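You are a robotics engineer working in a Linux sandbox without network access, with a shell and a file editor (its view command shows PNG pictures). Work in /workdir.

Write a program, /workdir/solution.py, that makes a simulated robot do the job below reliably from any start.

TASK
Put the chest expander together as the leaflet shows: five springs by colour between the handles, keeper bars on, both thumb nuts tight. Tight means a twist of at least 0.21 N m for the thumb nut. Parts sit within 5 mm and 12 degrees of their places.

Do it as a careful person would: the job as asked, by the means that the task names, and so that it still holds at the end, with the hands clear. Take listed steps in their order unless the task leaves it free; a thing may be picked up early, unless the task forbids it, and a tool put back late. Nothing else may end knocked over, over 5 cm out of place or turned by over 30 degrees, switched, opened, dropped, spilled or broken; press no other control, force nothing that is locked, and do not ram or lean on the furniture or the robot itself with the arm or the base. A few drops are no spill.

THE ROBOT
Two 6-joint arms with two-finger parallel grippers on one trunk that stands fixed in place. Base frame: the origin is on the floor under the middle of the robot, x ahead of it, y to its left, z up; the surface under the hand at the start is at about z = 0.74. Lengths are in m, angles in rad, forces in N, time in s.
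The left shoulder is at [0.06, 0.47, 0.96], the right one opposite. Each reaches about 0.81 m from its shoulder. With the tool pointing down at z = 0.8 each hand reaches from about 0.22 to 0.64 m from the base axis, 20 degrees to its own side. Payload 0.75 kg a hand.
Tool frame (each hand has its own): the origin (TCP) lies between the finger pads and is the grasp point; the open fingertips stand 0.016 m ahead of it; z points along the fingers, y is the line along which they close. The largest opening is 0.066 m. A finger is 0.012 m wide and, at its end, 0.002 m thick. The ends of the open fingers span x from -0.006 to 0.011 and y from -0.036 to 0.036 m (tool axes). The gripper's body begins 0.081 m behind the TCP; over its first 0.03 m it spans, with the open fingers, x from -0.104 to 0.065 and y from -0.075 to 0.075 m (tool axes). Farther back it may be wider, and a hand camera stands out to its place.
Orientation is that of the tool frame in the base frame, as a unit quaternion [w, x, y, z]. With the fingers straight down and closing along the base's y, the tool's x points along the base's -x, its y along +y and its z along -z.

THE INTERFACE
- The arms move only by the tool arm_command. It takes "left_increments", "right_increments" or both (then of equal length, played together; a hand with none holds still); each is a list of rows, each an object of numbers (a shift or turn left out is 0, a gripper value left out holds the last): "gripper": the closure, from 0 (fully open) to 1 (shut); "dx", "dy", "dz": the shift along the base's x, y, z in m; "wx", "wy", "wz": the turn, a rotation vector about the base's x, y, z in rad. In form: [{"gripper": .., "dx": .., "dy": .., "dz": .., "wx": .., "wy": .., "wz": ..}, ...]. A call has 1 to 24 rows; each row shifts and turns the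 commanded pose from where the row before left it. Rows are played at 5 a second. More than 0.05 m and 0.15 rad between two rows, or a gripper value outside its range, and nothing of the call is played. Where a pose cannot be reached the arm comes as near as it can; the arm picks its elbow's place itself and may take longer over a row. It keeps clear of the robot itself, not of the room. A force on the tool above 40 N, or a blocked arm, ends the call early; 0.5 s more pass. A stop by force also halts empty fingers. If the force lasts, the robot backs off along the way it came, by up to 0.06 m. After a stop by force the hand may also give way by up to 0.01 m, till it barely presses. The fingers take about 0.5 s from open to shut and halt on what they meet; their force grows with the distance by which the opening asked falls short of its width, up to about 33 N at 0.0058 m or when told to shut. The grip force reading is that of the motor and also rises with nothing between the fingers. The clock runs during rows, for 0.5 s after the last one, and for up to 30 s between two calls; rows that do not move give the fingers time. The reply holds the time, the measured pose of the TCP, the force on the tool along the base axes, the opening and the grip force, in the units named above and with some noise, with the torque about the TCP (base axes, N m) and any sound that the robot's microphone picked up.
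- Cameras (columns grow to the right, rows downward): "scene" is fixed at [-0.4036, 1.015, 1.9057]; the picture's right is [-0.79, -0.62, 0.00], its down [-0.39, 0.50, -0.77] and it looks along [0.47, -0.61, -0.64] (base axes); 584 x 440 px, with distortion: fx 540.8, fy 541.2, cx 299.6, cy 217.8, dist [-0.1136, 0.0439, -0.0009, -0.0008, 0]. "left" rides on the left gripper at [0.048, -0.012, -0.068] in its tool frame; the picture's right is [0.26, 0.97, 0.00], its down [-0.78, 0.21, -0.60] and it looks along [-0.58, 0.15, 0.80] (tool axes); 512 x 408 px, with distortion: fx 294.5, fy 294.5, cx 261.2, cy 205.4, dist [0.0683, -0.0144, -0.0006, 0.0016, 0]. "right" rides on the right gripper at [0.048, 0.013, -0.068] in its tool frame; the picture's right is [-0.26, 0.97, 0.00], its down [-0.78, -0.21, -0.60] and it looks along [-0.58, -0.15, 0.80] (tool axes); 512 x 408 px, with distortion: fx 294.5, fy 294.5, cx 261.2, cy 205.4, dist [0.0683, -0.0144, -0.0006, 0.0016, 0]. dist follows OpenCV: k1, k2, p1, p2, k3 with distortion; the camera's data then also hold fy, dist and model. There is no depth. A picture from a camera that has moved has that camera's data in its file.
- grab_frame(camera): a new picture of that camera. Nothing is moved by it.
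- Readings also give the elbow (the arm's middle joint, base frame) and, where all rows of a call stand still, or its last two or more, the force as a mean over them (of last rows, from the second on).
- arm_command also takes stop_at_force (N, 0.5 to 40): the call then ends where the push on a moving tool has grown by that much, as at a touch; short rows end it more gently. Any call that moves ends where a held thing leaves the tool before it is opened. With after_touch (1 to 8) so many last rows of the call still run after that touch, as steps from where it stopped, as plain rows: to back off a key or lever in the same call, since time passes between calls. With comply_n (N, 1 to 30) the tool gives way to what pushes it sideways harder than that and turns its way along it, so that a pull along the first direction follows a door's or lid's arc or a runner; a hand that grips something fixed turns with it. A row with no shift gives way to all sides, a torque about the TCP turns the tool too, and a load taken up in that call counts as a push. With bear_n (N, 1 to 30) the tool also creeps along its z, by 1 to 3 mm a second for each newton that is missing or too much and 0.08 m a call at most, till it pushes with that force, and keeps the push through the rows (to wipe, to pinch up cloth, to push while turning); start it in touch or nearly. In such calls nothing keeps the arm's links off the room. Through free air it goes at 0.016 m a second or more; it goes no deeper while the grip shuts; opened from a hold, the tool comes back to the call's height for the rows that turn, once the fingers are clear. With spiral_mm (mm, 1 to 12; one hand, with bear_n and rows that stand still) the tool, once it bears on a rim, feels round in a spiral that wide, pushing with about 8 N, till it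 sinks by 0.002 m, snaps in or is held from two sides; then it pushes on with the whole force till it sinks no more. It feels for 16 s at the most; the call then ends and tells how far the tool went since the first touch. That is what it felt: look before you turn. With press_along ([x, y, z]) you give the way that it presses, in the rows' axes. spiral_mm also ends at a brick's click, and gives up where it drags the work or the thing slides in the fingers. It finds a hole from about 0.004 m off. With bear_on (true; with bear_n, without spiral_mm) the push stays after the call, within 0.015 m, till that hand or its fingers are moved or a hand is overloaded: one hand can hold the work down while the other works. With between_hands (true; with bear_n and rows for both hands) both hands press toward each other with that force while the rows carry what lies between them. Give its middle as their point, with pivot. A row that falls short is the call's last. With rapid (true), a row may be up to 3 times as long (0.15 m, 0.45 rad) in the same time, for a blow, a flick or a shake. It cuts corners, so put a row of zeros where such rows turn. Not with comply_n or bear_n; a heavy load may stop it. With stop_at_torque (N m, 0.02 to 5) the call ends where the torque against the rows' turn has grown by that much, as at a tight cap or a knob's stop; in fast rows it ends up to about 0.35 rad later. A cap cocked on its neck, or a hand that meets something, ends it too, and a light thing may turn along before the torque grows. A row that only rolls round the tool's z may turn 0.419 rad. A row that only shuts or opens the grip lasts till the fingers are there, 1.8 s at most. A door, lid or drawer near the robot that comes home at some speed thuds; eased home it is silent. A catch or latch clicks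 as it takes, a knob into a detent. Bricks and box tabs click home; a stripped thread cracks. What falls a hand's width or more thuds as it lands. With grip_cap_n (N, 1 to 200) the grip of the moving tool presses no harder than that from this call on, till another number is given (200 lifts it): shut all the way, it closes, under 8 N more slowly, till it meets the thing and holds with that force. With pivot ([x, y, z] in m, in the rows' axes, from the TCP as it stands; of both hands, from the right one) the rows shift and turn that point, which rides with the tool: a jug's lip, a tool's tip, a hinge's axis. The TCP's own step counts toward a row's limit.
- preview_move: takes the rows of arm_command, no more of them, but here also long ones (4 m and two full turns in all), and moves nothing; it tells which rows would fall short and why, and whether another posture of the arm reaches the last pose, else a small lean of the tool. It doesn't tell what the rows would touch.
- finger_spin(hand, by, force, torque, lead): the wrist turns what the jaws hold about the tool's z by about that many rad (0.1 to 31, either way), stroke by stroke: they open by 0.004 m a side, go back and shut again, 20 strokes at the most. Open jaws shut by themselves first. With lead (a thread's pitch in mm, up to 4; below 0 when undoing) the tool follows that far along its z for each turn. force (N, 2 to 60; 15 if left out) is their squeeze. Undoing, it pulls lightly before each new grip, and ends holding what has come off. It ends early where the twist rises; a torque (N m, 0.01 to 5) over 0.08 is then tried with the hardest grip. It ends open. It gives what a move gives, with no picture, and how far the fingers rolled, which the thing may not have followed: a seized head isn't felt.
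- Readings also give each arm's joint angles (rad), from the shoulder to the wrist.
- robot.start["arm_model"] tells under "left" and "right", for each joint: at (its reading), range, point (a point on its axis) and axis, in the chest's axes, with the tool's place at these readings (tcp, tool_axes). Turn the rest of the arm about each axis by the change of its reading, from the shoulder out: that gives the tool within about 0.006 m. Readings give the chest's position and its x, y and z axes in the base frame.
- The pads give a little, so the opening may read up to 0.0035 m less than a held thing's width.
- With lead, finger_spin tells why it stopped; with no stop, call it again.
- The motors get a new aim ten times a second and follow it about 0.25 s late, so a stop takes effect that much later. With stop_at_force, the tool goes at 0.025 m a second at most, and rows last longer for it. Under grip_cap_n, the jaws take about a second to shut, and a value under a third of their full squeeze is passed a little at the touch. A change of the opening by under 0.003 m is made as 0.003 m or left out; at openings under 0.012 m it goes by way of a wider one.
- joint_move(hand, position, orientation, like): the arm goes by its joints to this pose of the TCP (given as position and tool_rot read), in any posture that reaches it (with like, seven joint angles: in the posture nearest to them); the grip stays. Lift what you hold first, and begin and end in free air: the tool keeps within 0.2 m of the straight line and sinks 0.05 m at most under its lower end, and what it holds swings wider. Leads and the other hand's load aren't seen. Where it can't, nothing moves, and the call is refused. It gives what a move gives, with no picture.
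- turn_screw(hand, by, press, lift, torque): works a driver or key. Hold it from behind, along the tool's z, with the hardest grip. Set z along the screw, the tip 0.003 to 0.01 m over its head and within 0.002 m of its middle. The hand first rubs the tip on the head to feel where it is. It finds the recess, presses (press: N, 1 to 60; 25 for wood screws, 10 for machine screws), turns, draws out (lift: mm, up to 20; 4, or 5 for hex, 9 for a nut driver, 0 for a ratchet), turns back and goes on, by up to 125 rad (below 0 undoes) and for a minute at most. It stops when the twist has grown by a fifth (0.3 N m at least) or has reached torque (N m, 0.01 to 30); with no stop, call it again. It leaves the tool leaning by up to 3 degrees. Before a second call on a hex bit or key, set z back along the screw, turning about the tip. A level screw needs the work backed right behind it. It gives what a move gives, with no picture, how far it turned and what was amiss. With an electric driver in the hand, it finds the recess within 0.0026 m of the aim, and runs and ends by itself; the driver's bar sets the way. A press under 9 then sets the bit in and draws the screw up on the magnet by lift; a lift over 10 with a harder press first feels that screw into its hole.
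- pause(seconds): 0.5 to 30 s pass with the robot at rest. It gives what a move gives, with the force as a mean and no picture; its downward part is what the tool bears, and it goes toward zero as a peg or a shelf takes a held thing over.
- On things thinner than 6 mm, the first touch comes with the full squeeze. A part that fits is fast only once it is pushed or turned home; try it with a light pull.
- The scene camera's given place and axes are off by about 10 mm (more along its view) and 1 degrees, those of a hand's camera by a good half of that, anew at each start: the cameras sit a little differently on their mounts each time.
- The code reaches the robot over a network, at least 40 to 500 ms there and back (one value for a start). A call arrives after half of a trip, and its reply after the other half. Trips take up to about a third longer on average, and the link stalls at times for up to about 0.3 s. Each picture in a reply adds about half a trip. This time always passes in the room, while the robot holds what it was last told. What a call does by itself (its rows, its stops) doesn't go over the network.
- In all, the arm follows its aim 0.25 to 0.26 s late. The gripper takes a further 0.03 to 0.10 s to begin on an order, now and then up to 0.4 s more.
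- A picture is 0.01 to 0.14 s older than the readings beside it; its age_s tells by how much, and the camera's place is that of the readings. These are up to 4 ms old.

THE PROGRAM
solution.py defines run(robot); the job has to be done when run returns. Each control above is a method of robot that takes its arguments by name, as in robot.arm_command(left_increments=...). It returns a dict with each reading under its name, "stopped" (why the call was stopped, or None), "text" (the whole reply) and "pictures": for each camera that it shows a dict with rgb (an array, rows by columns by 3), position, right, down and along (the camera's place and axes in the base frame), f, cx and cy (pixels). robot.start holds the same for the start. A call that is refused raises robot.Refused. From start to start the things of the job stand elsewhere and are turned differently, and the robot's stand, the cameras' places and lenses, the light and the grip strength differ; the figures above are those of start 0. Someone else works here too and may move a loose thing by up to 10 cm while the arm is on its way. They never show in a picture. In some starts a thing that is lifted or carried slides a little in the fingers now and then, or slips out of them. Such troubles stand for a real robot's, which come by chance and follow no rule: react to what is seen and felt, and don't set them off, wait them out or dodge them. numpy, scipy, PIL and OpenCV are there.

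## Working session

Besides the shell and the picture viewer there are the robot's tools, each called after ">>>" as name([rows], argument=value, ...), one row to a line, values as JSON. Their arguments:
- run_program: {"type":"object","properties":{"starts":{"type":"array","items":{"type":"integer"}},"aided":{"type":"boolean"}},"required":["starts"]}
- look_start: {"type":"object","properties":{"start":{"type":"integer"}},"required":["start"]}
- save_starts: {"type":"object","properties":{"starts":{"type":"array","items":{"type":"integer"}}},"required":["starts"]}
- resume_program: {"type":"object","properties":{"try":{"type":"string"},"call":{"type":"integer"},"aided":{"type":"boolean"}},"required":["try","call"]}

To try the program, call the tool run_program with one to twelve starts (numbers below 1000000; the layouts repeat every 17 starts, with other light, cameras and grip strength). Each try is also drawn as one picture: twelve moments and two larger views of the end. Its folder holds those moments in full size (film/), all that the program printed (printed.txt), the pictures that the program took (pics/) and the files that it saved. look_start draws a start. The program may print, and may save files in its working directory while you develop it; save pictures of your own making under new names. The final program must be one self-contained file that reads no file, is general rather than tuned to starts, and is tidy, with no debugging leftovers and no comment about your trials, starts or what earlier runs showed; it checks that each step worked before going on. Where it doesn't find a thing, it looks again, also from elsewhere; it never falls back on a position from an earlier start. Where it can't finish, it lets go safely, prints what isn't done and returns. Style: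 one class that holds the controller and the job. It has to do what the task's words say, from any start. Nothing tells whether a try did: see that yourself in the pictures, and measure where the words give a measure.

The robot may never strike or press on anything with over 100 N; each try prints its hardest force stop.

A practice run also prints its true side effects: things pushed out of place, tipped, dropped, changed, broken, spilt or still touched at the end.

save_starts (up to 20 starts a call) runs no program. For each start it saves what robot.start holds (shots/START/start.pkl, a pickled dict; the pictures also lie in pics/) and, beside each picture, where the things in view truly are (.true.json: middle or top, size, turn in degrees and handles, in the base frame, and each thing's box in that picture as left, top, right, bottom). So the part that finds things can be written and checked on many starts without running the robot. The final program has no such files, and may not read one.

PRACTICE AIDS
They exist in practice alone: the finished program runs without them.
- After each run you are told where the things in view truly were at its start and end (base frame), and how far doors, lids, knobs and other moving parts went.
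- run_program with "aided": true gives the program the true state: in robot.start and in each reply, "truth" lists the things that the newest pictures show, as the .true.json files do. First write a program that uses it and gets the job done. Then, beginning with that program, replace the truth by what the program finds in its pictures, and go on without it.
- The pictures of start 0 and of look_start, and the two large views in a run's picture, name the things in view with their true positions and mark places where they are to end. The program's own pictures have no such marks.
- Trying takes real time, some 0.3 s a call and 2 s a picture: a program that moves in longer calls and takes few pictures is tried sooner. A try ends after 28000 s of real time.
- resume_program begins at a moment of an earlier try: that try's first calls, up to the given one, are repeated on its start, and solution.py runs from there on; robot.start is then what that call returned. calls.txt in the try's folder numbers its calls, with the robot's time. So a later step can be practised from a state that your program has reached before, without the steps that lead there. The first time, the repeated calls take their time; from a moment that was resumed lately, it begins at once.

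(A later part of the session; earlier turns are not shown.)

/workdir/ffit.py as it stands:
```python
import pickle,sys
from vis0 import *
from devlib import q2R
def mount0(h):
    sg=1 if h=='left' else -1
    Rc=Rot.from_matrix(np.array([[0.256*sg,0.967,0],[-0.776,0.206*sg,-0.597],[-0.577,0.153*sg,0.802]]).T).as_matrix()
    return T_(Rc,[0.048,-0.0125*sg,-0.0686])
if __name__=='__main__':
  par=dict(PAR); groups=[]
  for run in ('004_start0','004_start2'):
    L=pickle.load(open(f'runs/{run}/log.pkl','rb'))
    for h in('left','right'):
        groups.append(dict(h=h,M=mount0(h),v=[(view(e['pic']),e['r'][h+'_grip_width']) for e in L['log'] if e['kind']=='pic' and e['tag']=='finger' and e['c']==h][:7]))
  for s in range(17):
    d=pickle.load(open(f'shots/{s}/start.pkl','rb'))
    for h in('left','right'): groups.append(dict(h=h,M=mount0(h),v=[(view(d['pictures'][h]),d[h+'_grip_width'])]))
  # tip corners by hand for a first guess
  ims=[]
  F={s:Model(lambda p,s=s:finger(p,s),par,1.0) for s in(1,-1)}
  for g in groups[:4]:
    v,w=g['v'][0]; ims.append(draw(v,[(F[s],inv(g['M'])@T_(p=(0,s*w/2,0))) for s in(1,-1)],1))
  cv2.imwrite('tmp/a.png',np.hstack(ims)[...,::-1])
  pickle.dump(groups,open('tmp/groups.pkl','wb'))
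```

View /workdir/start0/pics/000_scene.png

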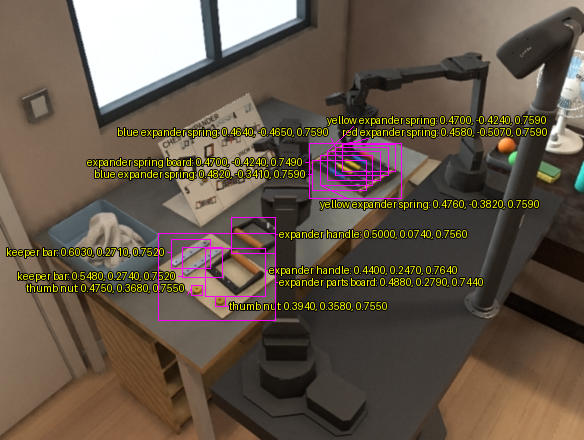

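```bash
cd /workdir; cat mont.py; cat solution.py | tail -30; cat ba_init.py; cat ffit2.py; ls runs/007_start3 runs/007_start3/pics
```

```text
import sys
from PIL import Image
def mont(files,out,cols=3,scale=1.0,rot=False,crop=None):
    ims=[Image.open(f).convert('RGB') for f in files]
    if crop: ims=[i.crop(crop) for i in ims]
    if rot: ims=[i.rotate(180) for i in ims]
    ims=[i.resize((int(i.width*scale),int(i.height*scale)),Image.LANCZOS) for i in ims]
    w=max(i.width for i in ims);h=max(i.height for i in ims)
    rows=(len(ims)+cols-1)//cols
    M=Image.new('RGB',(w*cols,h*rows))
    for k,i in enumerate(ims): M.paste(i,((k%cols)*w,(k//cols)*h))
    M.save(out)
if __name__=='__main__':
    import argparse
    p=argparse.ArgumentParser();p.add_argument('files',nargs='+');p.add_argument('-o',default='tmp/m.png');p.add_argument('-c',type=int,default=3);p.add_argument('-s',type=float,default=1);p.add_argument('-r',action='store_true');p.add_argument('--crop',type=int,nargs=4)
    a=p.parse_args();mont(a.files,a.o,a.c,a.s,a.r,a.crop)
    def grab(s,c,tag=''):
        r=s.r.grab_frame(camera=c)
        s.log.append(dict(kind='pic',c=c,tag=tag,pic=r['pictures'][c],truth=r.get('truth'),r={k:v for k,v in s.last.items() if k not in('pictures',)}))
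        return r['pictures'][c]
    def look(s,h,target,dist,R,pix=(261,130),tag='',**kw):
        sg=1 if h=='left' else -1
        Rc=np.array([[0.256*sg,0.967,0],[-0.776,0.206*sg,-0.597],[-0.577,0.153*sg,0.802]]).T
        ray=Rc@np.array([(pix[0]-261)/294.5,(pix[1]-205)/294.5,1]); ray/=np.linalg.norm(ray)
        p=np.array(target)-R@(ray*dist+np.array([0.048,-0.0125*sg,-0.0686]))
        if p[2]<0.80: print('LOW',p); return
        if s.move(h,p,R,**kw) is not None: s.grab(h,tag)
    def save(s): pickle.dump(dict(start=s.start,log=s.log),open('log.pkl','wb'))
def run(robot):
    d=Dev(robot)
    for h,s in(('left',1),('right',-1)):
        d.move(h,[0.27,0.45*s,1.08],DOWN,quiet=True)
    for h,s in(('left',1),('right',-1)):
        for p,yaw in(([0.33,0.45,1.1],0),([0.24,0.28,1.1],0),([0.4,0.28,1.1],0),([0.24,0.08,1.1],0)):
            if d.move(h,np.array(p)*[1,s,1],Rz(D(yaw*s))@DOWN,quiet=True) is not None: d.grab(h,'survey')
        d.move(h,[0.27,0.45*s,1.08],DOWN,quiet=True)
    def jstep(h,dq):
        p0,R0=d.cmd[h]; d.qc[h]=d.qc[h]+dq; p,R=d.k[h].fk(d.qc[h]); d.cmd[h]=(p,R); q0=d.q(h)
        d.last=robot.arm_command(**{h+'_increments':[dict(zip(('dx','dy','dz','wx','wy','wz'),map(float,np.r_[p-p0,vr(R@R0.T)])))]})
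        return ((d.q(h)-q0)*1e3).round().astype(int)
    d.move('left',[0.45,0.15,0.86],DOWN,quiet=True)
    out=[]
    for j,s in((1,1),(0,1),(2,-1)):
        for i in range(8): out.append(jstep('left',np.eye(6)[j]*s*0.004))
    d.log.append(dict(kind='j',out=out))
    d.save()
import pickle,sys,itertools
from vis0 import *
from ffit import mount0
from kin import Kin,JI
mounts=pickle.load(open('tmp/mounts.pkl','rb'))
FN=dict(handle=handle,keeper=keeper,nut=nut,spring=spring,board=boardm)
MD={k:Model(f,PAR,3) for k,f in FN.items()}
def objects(truth):
    O=[]
    for t in truth:
        n=t['name']; c=t['centre']; y=np.radians(t.get('yaw',0))
        if 'handle' in n: O.append(['handle',planar(c[0],c[1],t['foot_top_z'][0],y)@T_(p=(0.043,0,0))])
        elif 'keeper' in n: O.append(['keeper',planar(c[0],c[1],0.748,y)])
        elif 'nut' in n: O.append(['nut',planar(c[0],c[1],0.748,y)])
        elif n.endswith('spring'): O.append(['spring',planar(c[0],c[1],0.759,y)])
        elif 'parts board' in n: O.append(['board',planar(c[0],c[1],0.74,y)])
    return O
def coarse(v,O,T):
    I=[(MD[n],inv(T)@P) for n,P in O]; S=[samples(v,I,k) for k in range(len(I))]
    Pc=np.vstack([s[1] for s in S]); n=np.vstack([s[3] for s in S]); L=np.concatenate([s[4] for s in S])
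    sel=np.random.default_rng(0).choice(len(L),500,p=L/L.sum()); Pc,n=Pc[sel],n[sel]
    nb=8; maps=[]
    for b in range(nb):
        a=b*np.pi/nb; dn=np.linalg.norm(v.gx*np.cos(a)+v.gy*np.sin(a),axis=2); dt=np.linalg.norm(-v.gx*np.sin(a)+v.gy*np.cos(a),axis=2)
        m=np.maximum(dn-dt,0); m=(m/(m+8)).astype(np.float32)*v.ok; maps.append(cv2.GaussianBlur(m,(0,0),2)-cv2.GaussianBlur(m,(0,0),8))
    maps=np.pad(np.array(maps),((0,0),(80,80),(80,80))); bi=np.round(np.arctan2(n[:,1],n[:,0])/np.pi*nb).astype(int)%nb
    best=(-1,)
    for roll in np.radians(np.arange(-6,6.1,1.5)):
      for dz in(-.012,0,.012):
        for ax in np.radians(np.arange(-6,6.1,3)):
          for ay in np.radians(np.arange(-6,6.1,3)):
            D=T_(rv([ax,ay,roll]),(0,0,dz)); uv=proj(v,app(D,Pc)); 
            o=np.array(list(itertools.product(range(-8,9,2),repeat=2))); U=(uv[None]+o[:,None]+80).round().astype(int).clip(0,[511+160,407+160])
            sc=maps[bi[None],U[...,1],U[...,0]].mean(1); j=sc.argmax()
            if sc[j]>best[0]: best=(sc[j],T_(rv([-o[j,1]/310,o[j,0]/310,0]))@D)
    return T@inv(best[1]),best[0]
if __name__=='__main__':
  out=[]
  for ri,run in enumerate(('004_start0','004_start2')):
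    L=pickle.load(open(f'runs/{run}/log.pkl','rb')); O=objects(L['start']['truth']); V=[]
    for e in L['log']:
        if e['kind']=='move': qc=e['qc']
        if e['kind']!='pic' or e['tag']=='finger': continue
        h=e['c']; M=mounts[2*ri+(h=='right')]; v=view(e['pic']); maskfingers(v,M,e['r'][h+'_grip_width'])
        q=np.array(e['r'][h+'_joint angles'])[JI]; p,R=Kin(L['start'],h).fk(q)
        T,sc=coarse(v,O,T_(R,p)@M); V.append(dict(pic=e['pic'],ok=v.ok,h=h,M=M,q=q,qc=qc,T=T,T0=T_(R,p)@M,sc=sc,tag=e['tag']))
    out.append(dict(O=O,O0=[P.copy() for n,P in O],V=V,start={k:v for k,v in L['start'].items() if k!='pictures'}))
  pickle.dump(out,open('tmp/ba0.pkl','wb'))
import pickle,sys,itertools
from vis0 import *
from ffit import mount0
groups=pickle.load(open('tmp/groups.pkl','rb'))
par=dict(PAR); par.update(fc=14,fd=-16)
keys=['fa','fb','ft','fc','fct','fd','fy','fsa']; par.update(fa=7,fb=-4,fc=16,fd=-14,fct=17)
def models(par):
    F={s:Model(lambda p,s=s:finger(p,s),par,1.0) for s in(1,-1)}
    for m in F.values():
        m.sharp[:]=False
        keep=(m.P[:,2]>-0.016)|((m.P[:,0]<-0.002)&(np.abs(m.P[:,1])<6e-3)&(m.P[:,2]>-0.04))
        m.n2[~keep]=m.n1[~keep]
    return F
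def its(F,M,w): return [(F[s],inv(M)@T_(p=(0,s*w/2,0))) for s in(1,-1)]
F=models(par)
for g in groups:
    v,w=g['v'][0]; M0=mount0(g['h']); I=its(F,M0,w); S=[samples(v,I,k) for k in(0,1)]
    Pc=np.vstack([s[1] for s in S]); n=np.vstack([s[3] for s in S])
    lum=cv2.GaussianBlur(np.log(v.im.clip(0).mean(2)+15),(0,0),1.5); gx=cv2.Scharr(lum,-1,1,0)/32; gy=cv2.Scharr(lum,-1,0,1)/32
    best=(-1,)
    for d in itertools.product(np.arange(-14,14.1,1)*1e-3,np.arange(-14,14.1,1)*1e-3,np.arange(-12,12.1,3)*1e-3):
        uv=proj(v,Pc-M0[:3,:3].T@d).round().astype(int); uv=uv.clip(0,[511,407])
        sc=np.minimum(np.abs(gx[uv[:,1],uv[:,0]]*n[:,0]+gy[uv[:,1],uv[:,0]]*n[:,1]),0.12).mean()
        if sc>best[0]: best=(sc,d)
    g['M']=T_(p=best[1])@M0
for it,(R,sig) in enumerate([(8,6),(8,5),(6,4),(5,3),(4,2),(3,1.5),(3,1),(2,1),(2,1),(2,.7),(2,.7)]+[(2,1)]*14):
    F=models(par); dP={s:[(F[s].points({**par,k:par[k]+.01})-F[s].P)/.01 for k in keys] for s in F}
    N=len(keys)+6*len(groups); H=np.zeros((N,N)); b=np.zeros(N); rs=[]
    for gi,g in enumerate(groups):
        ix=np.r_[np.arange(len(keys)),len(keys)+6*gi+np.arange(6)]
        for v,w in g['v']:
            I=its(F,g['M'],w)
            for k,s in enumerate((1,-1)):
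                idx,Pc,uv,n,L=samples(v,I,k)
                if len(idx)==0: continue
                r,st=measure(v,uv,n,R,sig); Jp=jac(v,Pc,n); Rm=I[k][1][:3,:3]
                J=np.c_[np.array([(Jp*(d[idx]@Rm.T)).sum(1) for d in dP[s]]).T,-Jp,-np.cross(Pc,Jp)]
                W=st*np.minimum(L/3,1)/(1+(r/(sig*.6))**2)**2/0.5**2
                H[np.ix_(ix,ix)]+=J.T@(J*W[:,None]); b[ix]+=J.T@(W*r); rs+=list(r[st>.3])
        e=lT(inv(mount0(g['h']))@g['M']); W=1/np.r_[[.005]*3,[.008]*3]**2; j=ix[len(keys):]
        H[j,j]+=W; b[j]-=W*e
    H[np.arange(len(keys)),np.arange(len(keys))]+=.1
    x=np.linalg.solve(H,b)
    for i,k in enumerate(keys): par[k]+=x[i]
    for gi,g in enumerate(groups): g['M']=g['M']@dT(x[len(keys)+6*gi:][:6])
    if it%4==0: print(it,np.median(np.abs(rs)).round(3),{k:round(float(par[k]),2) for k in keys})
E=np.array([np.r_[(g['M'][:3,3]-mount0(g['h'])[:3,3])*1e3,np.degrees(vr(g['M'][:3,:3]@mount0(g['h'])[:3,:3].T))] for g in groups])
np.set_printoptions(suppress=True,linewidth=200); print(E.round(1)[:12]); print(E[4:].mean(0).round(2),E[4:].std(0).round(2))
F=models(par); ims=[draw(g['v'][j][0],its(F,g['M'],g['v'][j][1]),1) for j in(0,3,6) for g in groups[:4]]
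cv2.imwrite('tmp/a.png',np.vstack([np.hstack(ims[i:i+4]) for i in(0,4,8)])[...,::-1])
pickle.dump([g['M'] for g in groups],open('tmp/mounts.pkl','wb'))
runs/007_start3:
calls.txt
film
film.png
log.pkl
pics
printed.txt
solution.py

runs/007_start3/pics:
000_left.json
000_left.png
000_right.json
000_right.png
000_scene.json
000_scene.png
005_left.json
005_left.png
007_left.json
007_left.png
009_left.json
009_left.png
012_left.json
012_left.png
015_right.json
015_right.png
018_right.json
018_right.png
020_right.json
020_right.png
022_right.json
022_right.png
```

```bash
cd /workdir; python3 mont.py runs/007_start3/pics/0{05,07,09,12,15,18,20,22}_*.png -c 4 -s 0.9 -o tmp/a.png; python3 mont.py runs/007_start5/pics/0{05,07,09,12,15,18,20,22}_*.png -c 4 -s 0.9 -o tmp/b.png; python3 -c "
import pickle
for s in (3,5,6):
    L=pickle.load(open(f'runs/007_start{s}/log.pkl','rb'))
    for e in L['log']:
        if e['kind']=='j':
            import numpy as np
            print(s); print(np.array(e['out']).T)
"
```

```text
3
[[  0   0   2   2   0   0   0   0   0   5   2   3   4   7   7   2   1   0
    0   2   0   0   0   0]
 [ 12   0   2   5   5   9   0   7   0   0   0   0   0   0   0   0   0   0
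    2   0   1   0   2   0]
 [-11  -2   0   0   0   0   0   0   0   0   0   0   0   0   0   0   0  -1
   -4  -5  -7  -4   0  -5]
 [  0   0  -4  -1   3   0   0  -2   0   0   2   0   2   0  -4   0   0   0
   -1   0   0   3   0   0]
 [  6  -7   0  -2   0   5  -2   7  -5  -2   4   0   0  -5   3   2  -4   4
   -4   6   1  -7   0   6]
 [  2   0   3   6  -4   0   0   0   0   0   0   0   0   0   2   2   0   0
    0   0   0   0   0   0]]
5
[[  0   0   2   0   0   0   0   0   0   7   3   2   7   0   5   5   0   0
    0   0   0   0   0   0]
 [  5   3   4   2   7   8   2   2   2   1   0   0   2   0   0   0   0   2
    0   2   0   0   0   0]
 [ -5   0  -2   0   0  -1   0   0   0   0   0  -2   0   0   0   0   0  -9
   -3   0  -2  -2 -12   0]
 [  0   0   0   0  -5   2   0   1   0   0   0   0  -1   0   0   0   0   0
    3   0   0  -3   0   3]
 [  0   2  -2  -3   1   7  -1  -6   4   0  -2   2   0   0   2  -2   2   5
   -5  -2   5  -7   9  -2]
 [  2   1   0   0   4   0   0   0   2  -2   0   0   0   2   0   0   0   0
   -2   0  -2   4   0  -7]]
6
[[ 0  0  0  0  0  0  0  0  0  4  5  2  7  5  5  0  0  0  0  0  0  0  0  2]
 [ 6  3  2  9  3  0  5  6  0  1  2  0  0  0  0  0  0  0  0  0  0  0  2  0]
 [-7  0  0  0 -2  0  0  0  0  0 -2  0  0  0 -2  0  0 -1 -4 -7  0 -8 -6 -1]
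 [ 0  0  0 -4  0  0  2  2  0  0  0  0 -5  0  0  3  2  0  0  0  0  0  0  0]
 [ 0  0 -4  7  0 -7  2  3  0  2  0  2 -4  0  2 -2  4  0  0  0 -2  2  2 -6]
 [ 0  0  0  0  0  0  0  0  0  4  0  0  1  4  0 -2 -2  0  0 -1  0 -2  0  2]]
```

View /workdir/tmp/a.png

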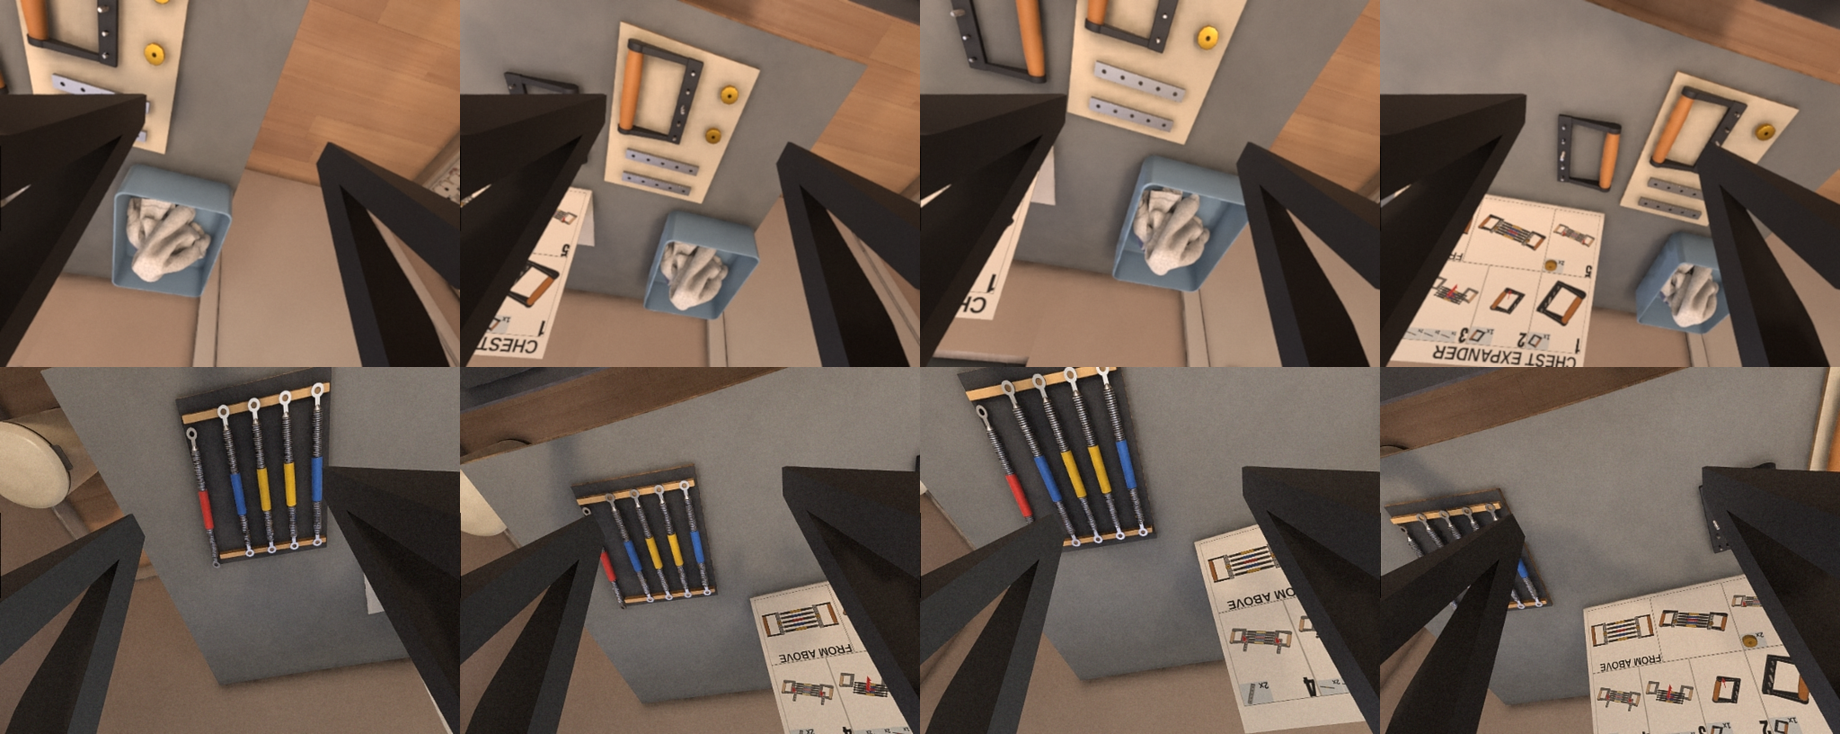

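View /workdir/tmp/b.png

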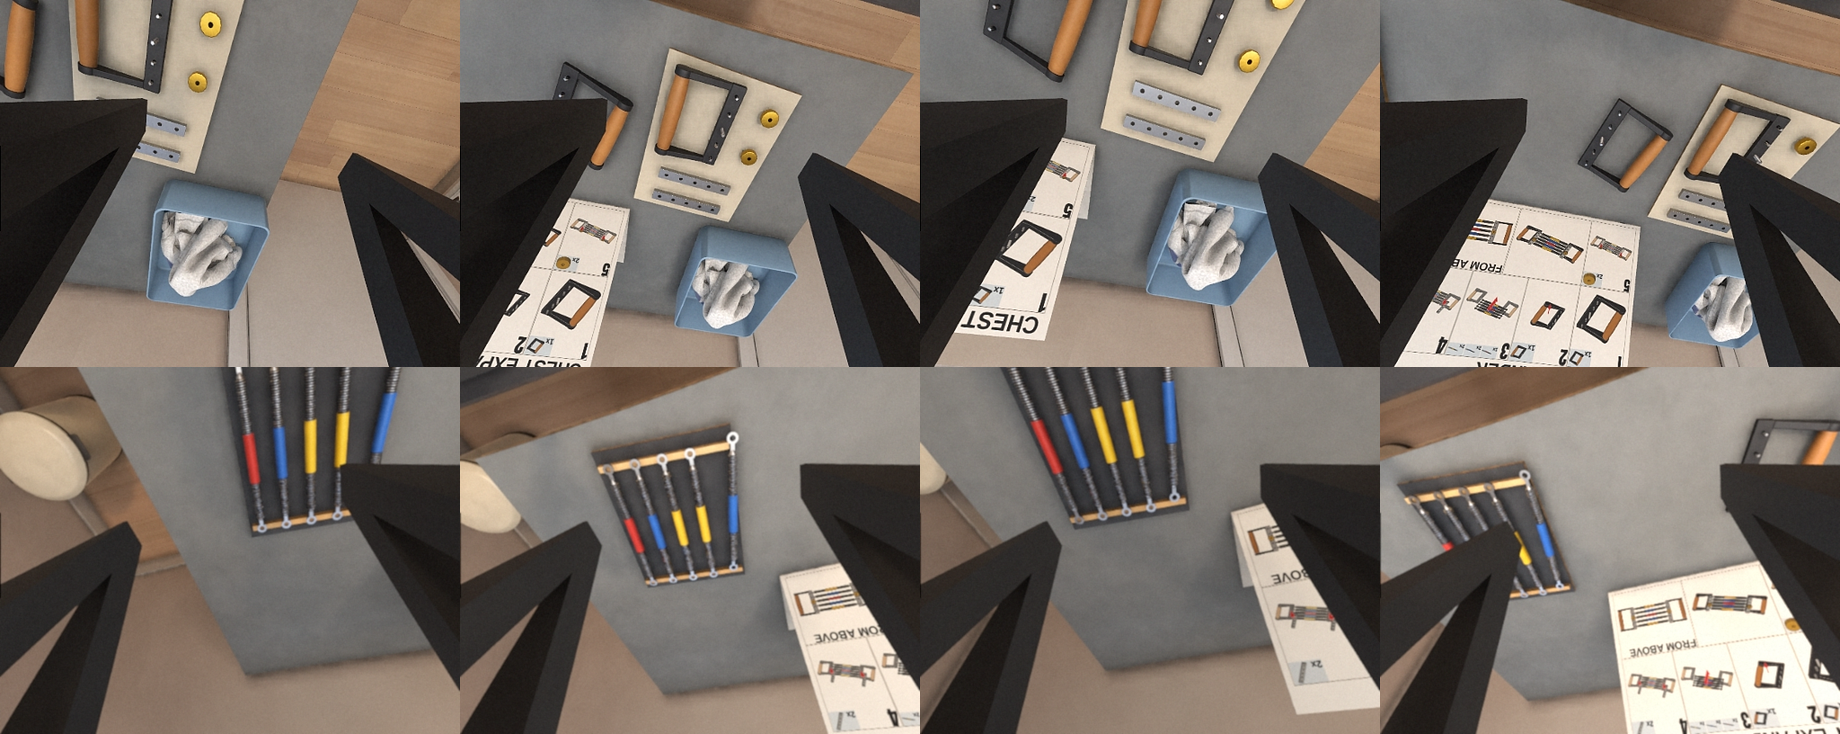

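```bash
cd /workdir; python3 mont.py runs/007_start{3,5,6,8,10,11}/pics/022_right.png -c 3 -s 2.2 -r --crop 230 190 512 408 -o tmp/a.png; python3 -c "
import json,glob
for s in (0,3):
    t=json.load(open(glob.glob(f'shots/{s}/pics/*scene.true.json')[0]))
    for o in (t if isinstance(t,list) else t.get('things',t)): print(o)
" | cut -c1-260 | head -20; cat runs/007_start3/pics/005_left.json; python3 -c "
import pickle
L=pickle.load(open('runs/007_start3/log.pkl','rb'));print(L['start']['arm_model']['left']); print([k for k in L['start']])"
```

```text
{'name': 'expander handle', 'centre': [0.5, 0.074, 0.756], 'size': [0.11, 0.144, 0.033], 'yaw': -95.0, 'tilt': 0, 'foot_top_z': [0.74, 0.773], 'box': [231, 217, 275, 253]}
{'name': 'expander handle', 'centre': [0.44, 0.247, 0.764], 'size': [0.11, 0.144, 0.033], 'yaw': 82.0, 'tilt': 0, 'foot_top_z': [0.748, 0.781], 'box': [205, 248, 265, 296]}
{'name': 'yellow expander spring', 'centre': [0.476, -0.382, 0.759], 'size': [0.256, 0.016, 0.014], 'yaw': -8.0, 'tilt': 0, 'foot_top_z': [0.752, 0.766], 'box': [320, 155, 372, 185]}
{'name': 'blue expander spring', 'centre': [0.482, -0.341, 0.759], 'size': [0.256, 0.016, 0.014], 'yaw': -8.0, 'tilt': 0, 'foot_top_z': [0.752, 0.766], 'box': [312, 160, 366, 190]}
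{'name': 'red expander spring', 'centre': [0.458, -0.507, 0.759], 'size': [0.256, 0.016, 0.014], 'yaw': -8.0, 'tilt': 0, 'foot_top_z': [0.752, 0.766], 'box': [342, 144, 395, 171]}
{'name': 'blue expander spring', 'centre': [0.464, -0.465, 0.759], 'size': [0.256, 0.016, 0.014], 'yaw': -8.0, 'tilt': 0, 'foot_top_z': [0.752, 0.766], 'box': [335, 147, 388, 175]}
{'name': 'yellow expander spring', 'centre': [0.47, -0.424, 0.759], 'size': [0.256, 0.016, 0.014], 'yaw': -8.0, 'tilt': 0, 'foot_top_z': [0.752, 0.766], 'box': [327, 151, 380, 180]}
{'name': 'keeper bar', 'centre': [0.548, 0.274, 0.752], 'size': [0.02, 0.14, 0.009], 'yaw': -4.0, 'tilt': 0, 'foot_top_z': [0.748, 0.757], 'box': [182, 247, 222, 277]}
{'name': 'keeper bar', 'centre': [0.603, 0.271, 0.752], 'size': [0.02, 0.14, 0.009], 'yaw': -4.0, 'tilt': 0, 'foot_top_z': [0.748, 0.757], 'box': [171, 239, 210, 268]}
{'name': 'thumb nut', 'centre': [0.394, 0.358, 0.755], 'size': [0.028, 0.028, 0.015], 'yaw': -94.0, 'tilt': 0, 'foot_top_z': [0.748, 0.763], 'box': [215, 296, 225, 306]}
{'name': 'thumb nut', 'centre': [0.475, 0.368, 0.755], 'size': [0.028, 0.028, 0.015], 'yaw': -136.0, 'tilt': 0, 'foot_top_z': [0.748, 0.763], 'box': [191, 285, 202, 295]}
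{'name': 'expander parts board', 'centre': [0.488, 0.279, 0.744], 'size': [0.21, 0.29, 0.008], 'yaw': -94.0, 'tilt': 0, 'foot_top_z': [0.74, 0.748], 'box': [158, 233, 275, 320]}
{'name': 'expander spring board', 'centre': [0.47, -0.424, 0.749], 'size': [0.21, 0.29, 0.018], 'yaw': -98.0, 'tilt': 0, 'foot_top_z': [0.74, 0.758], 'box': [309, 143, 401, 198]}
{'name': 'expander handle', 'centre': [0.464, 0.078, 0.756], 'size': [0.11, 0.144, 0.033], 'yaw': -83.0, 'tilt': 0, 'foot_top_z': [0.74, 0.773], 'box': [227, 159, 291, 199]}
{'name': 'expander handle', 'centre': [0.365, 0.246, 0.764], 'size': [0.11, 0.144, 0.033], 'yaw': 89.0, 'tilt': 0, 'foot_top_z': [0.748, 0.781], 'box': [182, 140, 237, 169]}
{'name': 'yellow expander spring', 'centre': [0.461, -0.386, 0.759], 'size': [0.256, 0.016, 0.014], 'yaw': -4.0, 'tilt': 0, 'foot_top_z': [0.752, 0.766], 'box': [270, 279, 389, 317]}
{'name': 'blue expander spring', 'centre': [0.464, -0.344, 0.759], 'size': [0.256, 0.016, 0.014], 'yaw': -4.0, 'tilt': 0, 'foot_top_z': [0.752, 0.766], 'box': [264, 265, 380, 300]}
{'name': 'red expander spring', 'centre': [0.469, -0.531, 0.755], 'size': [0.256, 0.016, 0.014], 'yaw': 171.0, 'tilt': 15, 'foot_top_z': [0.746, 0.764], 'box': [301, 336, 435, 375]}
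{'name': 'blue expander spring', 'centre': [0.455, -0.47, 0.759], 'size': [0.256, 0.016, 0.014], 'yaw': -4.0, 'tilt': 0, 'foot_top_z': [0.752, 0.766], 'box': [282, 310, 409, 352]}
{'name': 'yellow expander spring', 'centre': [0.458, -0.428, 0.759], 'size': [0.256, 0.016, 0.014], 'yaw': -4.0, 'tilt': 0, 'foot_top_z': [0.752, 0.766], 'box': [276, 294, 399, 334]}
{"position": [0.2783, 0.4377, 1.1728], "right": [-0.2573, 0.9661, -0.0212], "down": [0.7807, 0.2207, 0.5846], "along": [0.5695, 0.1338, -0.811], "f": 294.5, "cx": 261.2, "cy": 205.4, "fy": 294.5, "dist": [0.0683, -0.0144, -0.0006, 0.0016, 0], "model": "radial", "age_s": 0.033}{'at': [1.07634, 0.44698, 0.0, 0.9423, 0.0014, 1.77744, 1.0725], 'range': [[-3.05433, 3.05433], [-1.81514, 1.22173], [0.0, 0.0], [0.03491, 3.10669], [-3.05433, 3.05433], [-1.8326, 2.19911], [-3.05433, 3.05433]], 'point': [[0.06, 0.47, -0.048], [0.06, 0.47, 0.0], [0.06, 0.47, 0.0], [0.147, 0.3086, 0.2448], [0.2404, 0.1355, 0.2809], [0.287, 0.0489, 0.299], [0.2857, 0.0511, 0.1943]], 'axis': [[0.0, 0.0, -1.0], [0.8802, 0.4745, 0.0], [0.0, 0.0, 0.0], [0.8802, 0.4745, 0.0], [-0.4667, 0.8658, -0.1806], [0.8803, 0.4743, -0.0013], [0.0131, -0.0215, 0.9997]], 'slides': [False, False, False, False, False, False, False], 'tcp': [0.2845, 0.0532, 0.0993], 'tool_axes': [[-0.9999, 0.0031, 0.0123], [0.0034, 0.9998, 0.0215], [-0.0123, 0.0215, -0.9997]]}
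['stopped', 'text', 'clock', 'left_position', 'left_tool_rot', 'left_contact_force', 'left_moment', 'left_grip_width', 'left_gripper_force', 'left_joint angles', 'left_elbow', 'right_position', 'right_tool_rot', 'right_contact_force', 'right_moment', 'right_grip_width', 'right_gripper_force', 'right_joint angles', 'right_elbow', 'chest position', 'chest axes', 'truth', 'pictures', 'arm_model']Traceback (most recent call last):
  File "/workdir/mont.py", line 16, in <module>
    a=p.parse_args();mont(a.files,a.o,a.c,a.s,a.r,a.crop)
                     ~~~~^^^^^^^^^^^^^^^^^^^^^^^^^^^^^^^^
  File "/workdir/mont.py", line 4, in mont
    ims=[Image.open(f).convert('RGB') for f in files]
         ~~~~~~~~~~^^^
    fp = builtins.open(filename, "rb")
FileNotFoundError: [Errno 2] No such file or directory: 'runs/007_start8/pics/022_right.png'
```

View /workdir/tmp/a.png

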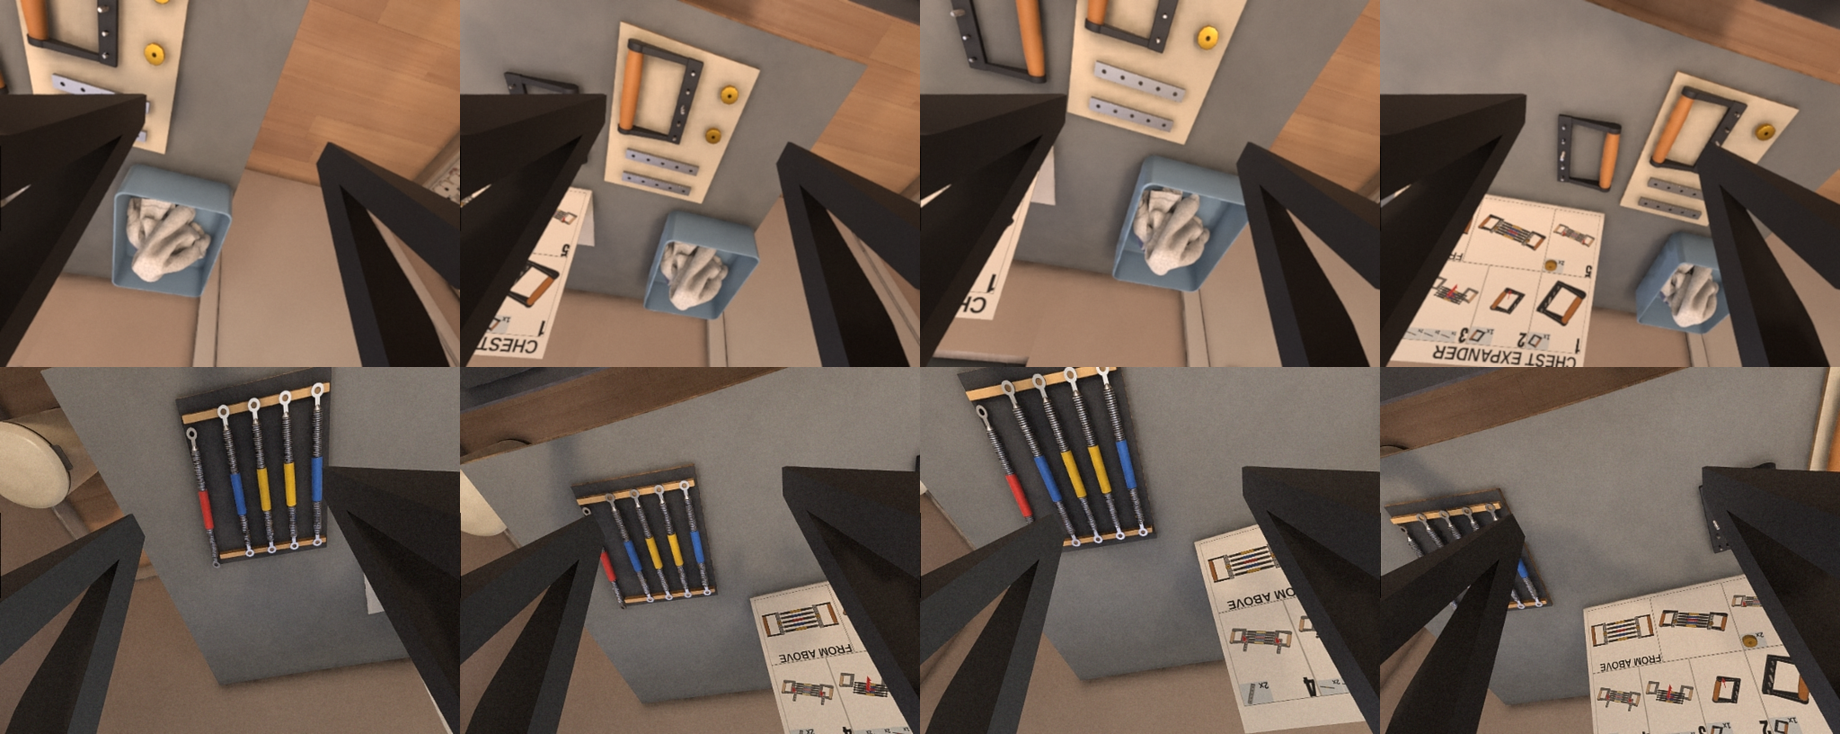

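```bash
cd /workdir; python3 mont.py $(for s in 3 5 6 8 10 11; do ls runs/007_start$s/pics/*_right.png | tail -1; done) -c 3 -s 2.2 -r --crop 230 190 512 408 -o tmp/a.png
```

```text
(no output)
```

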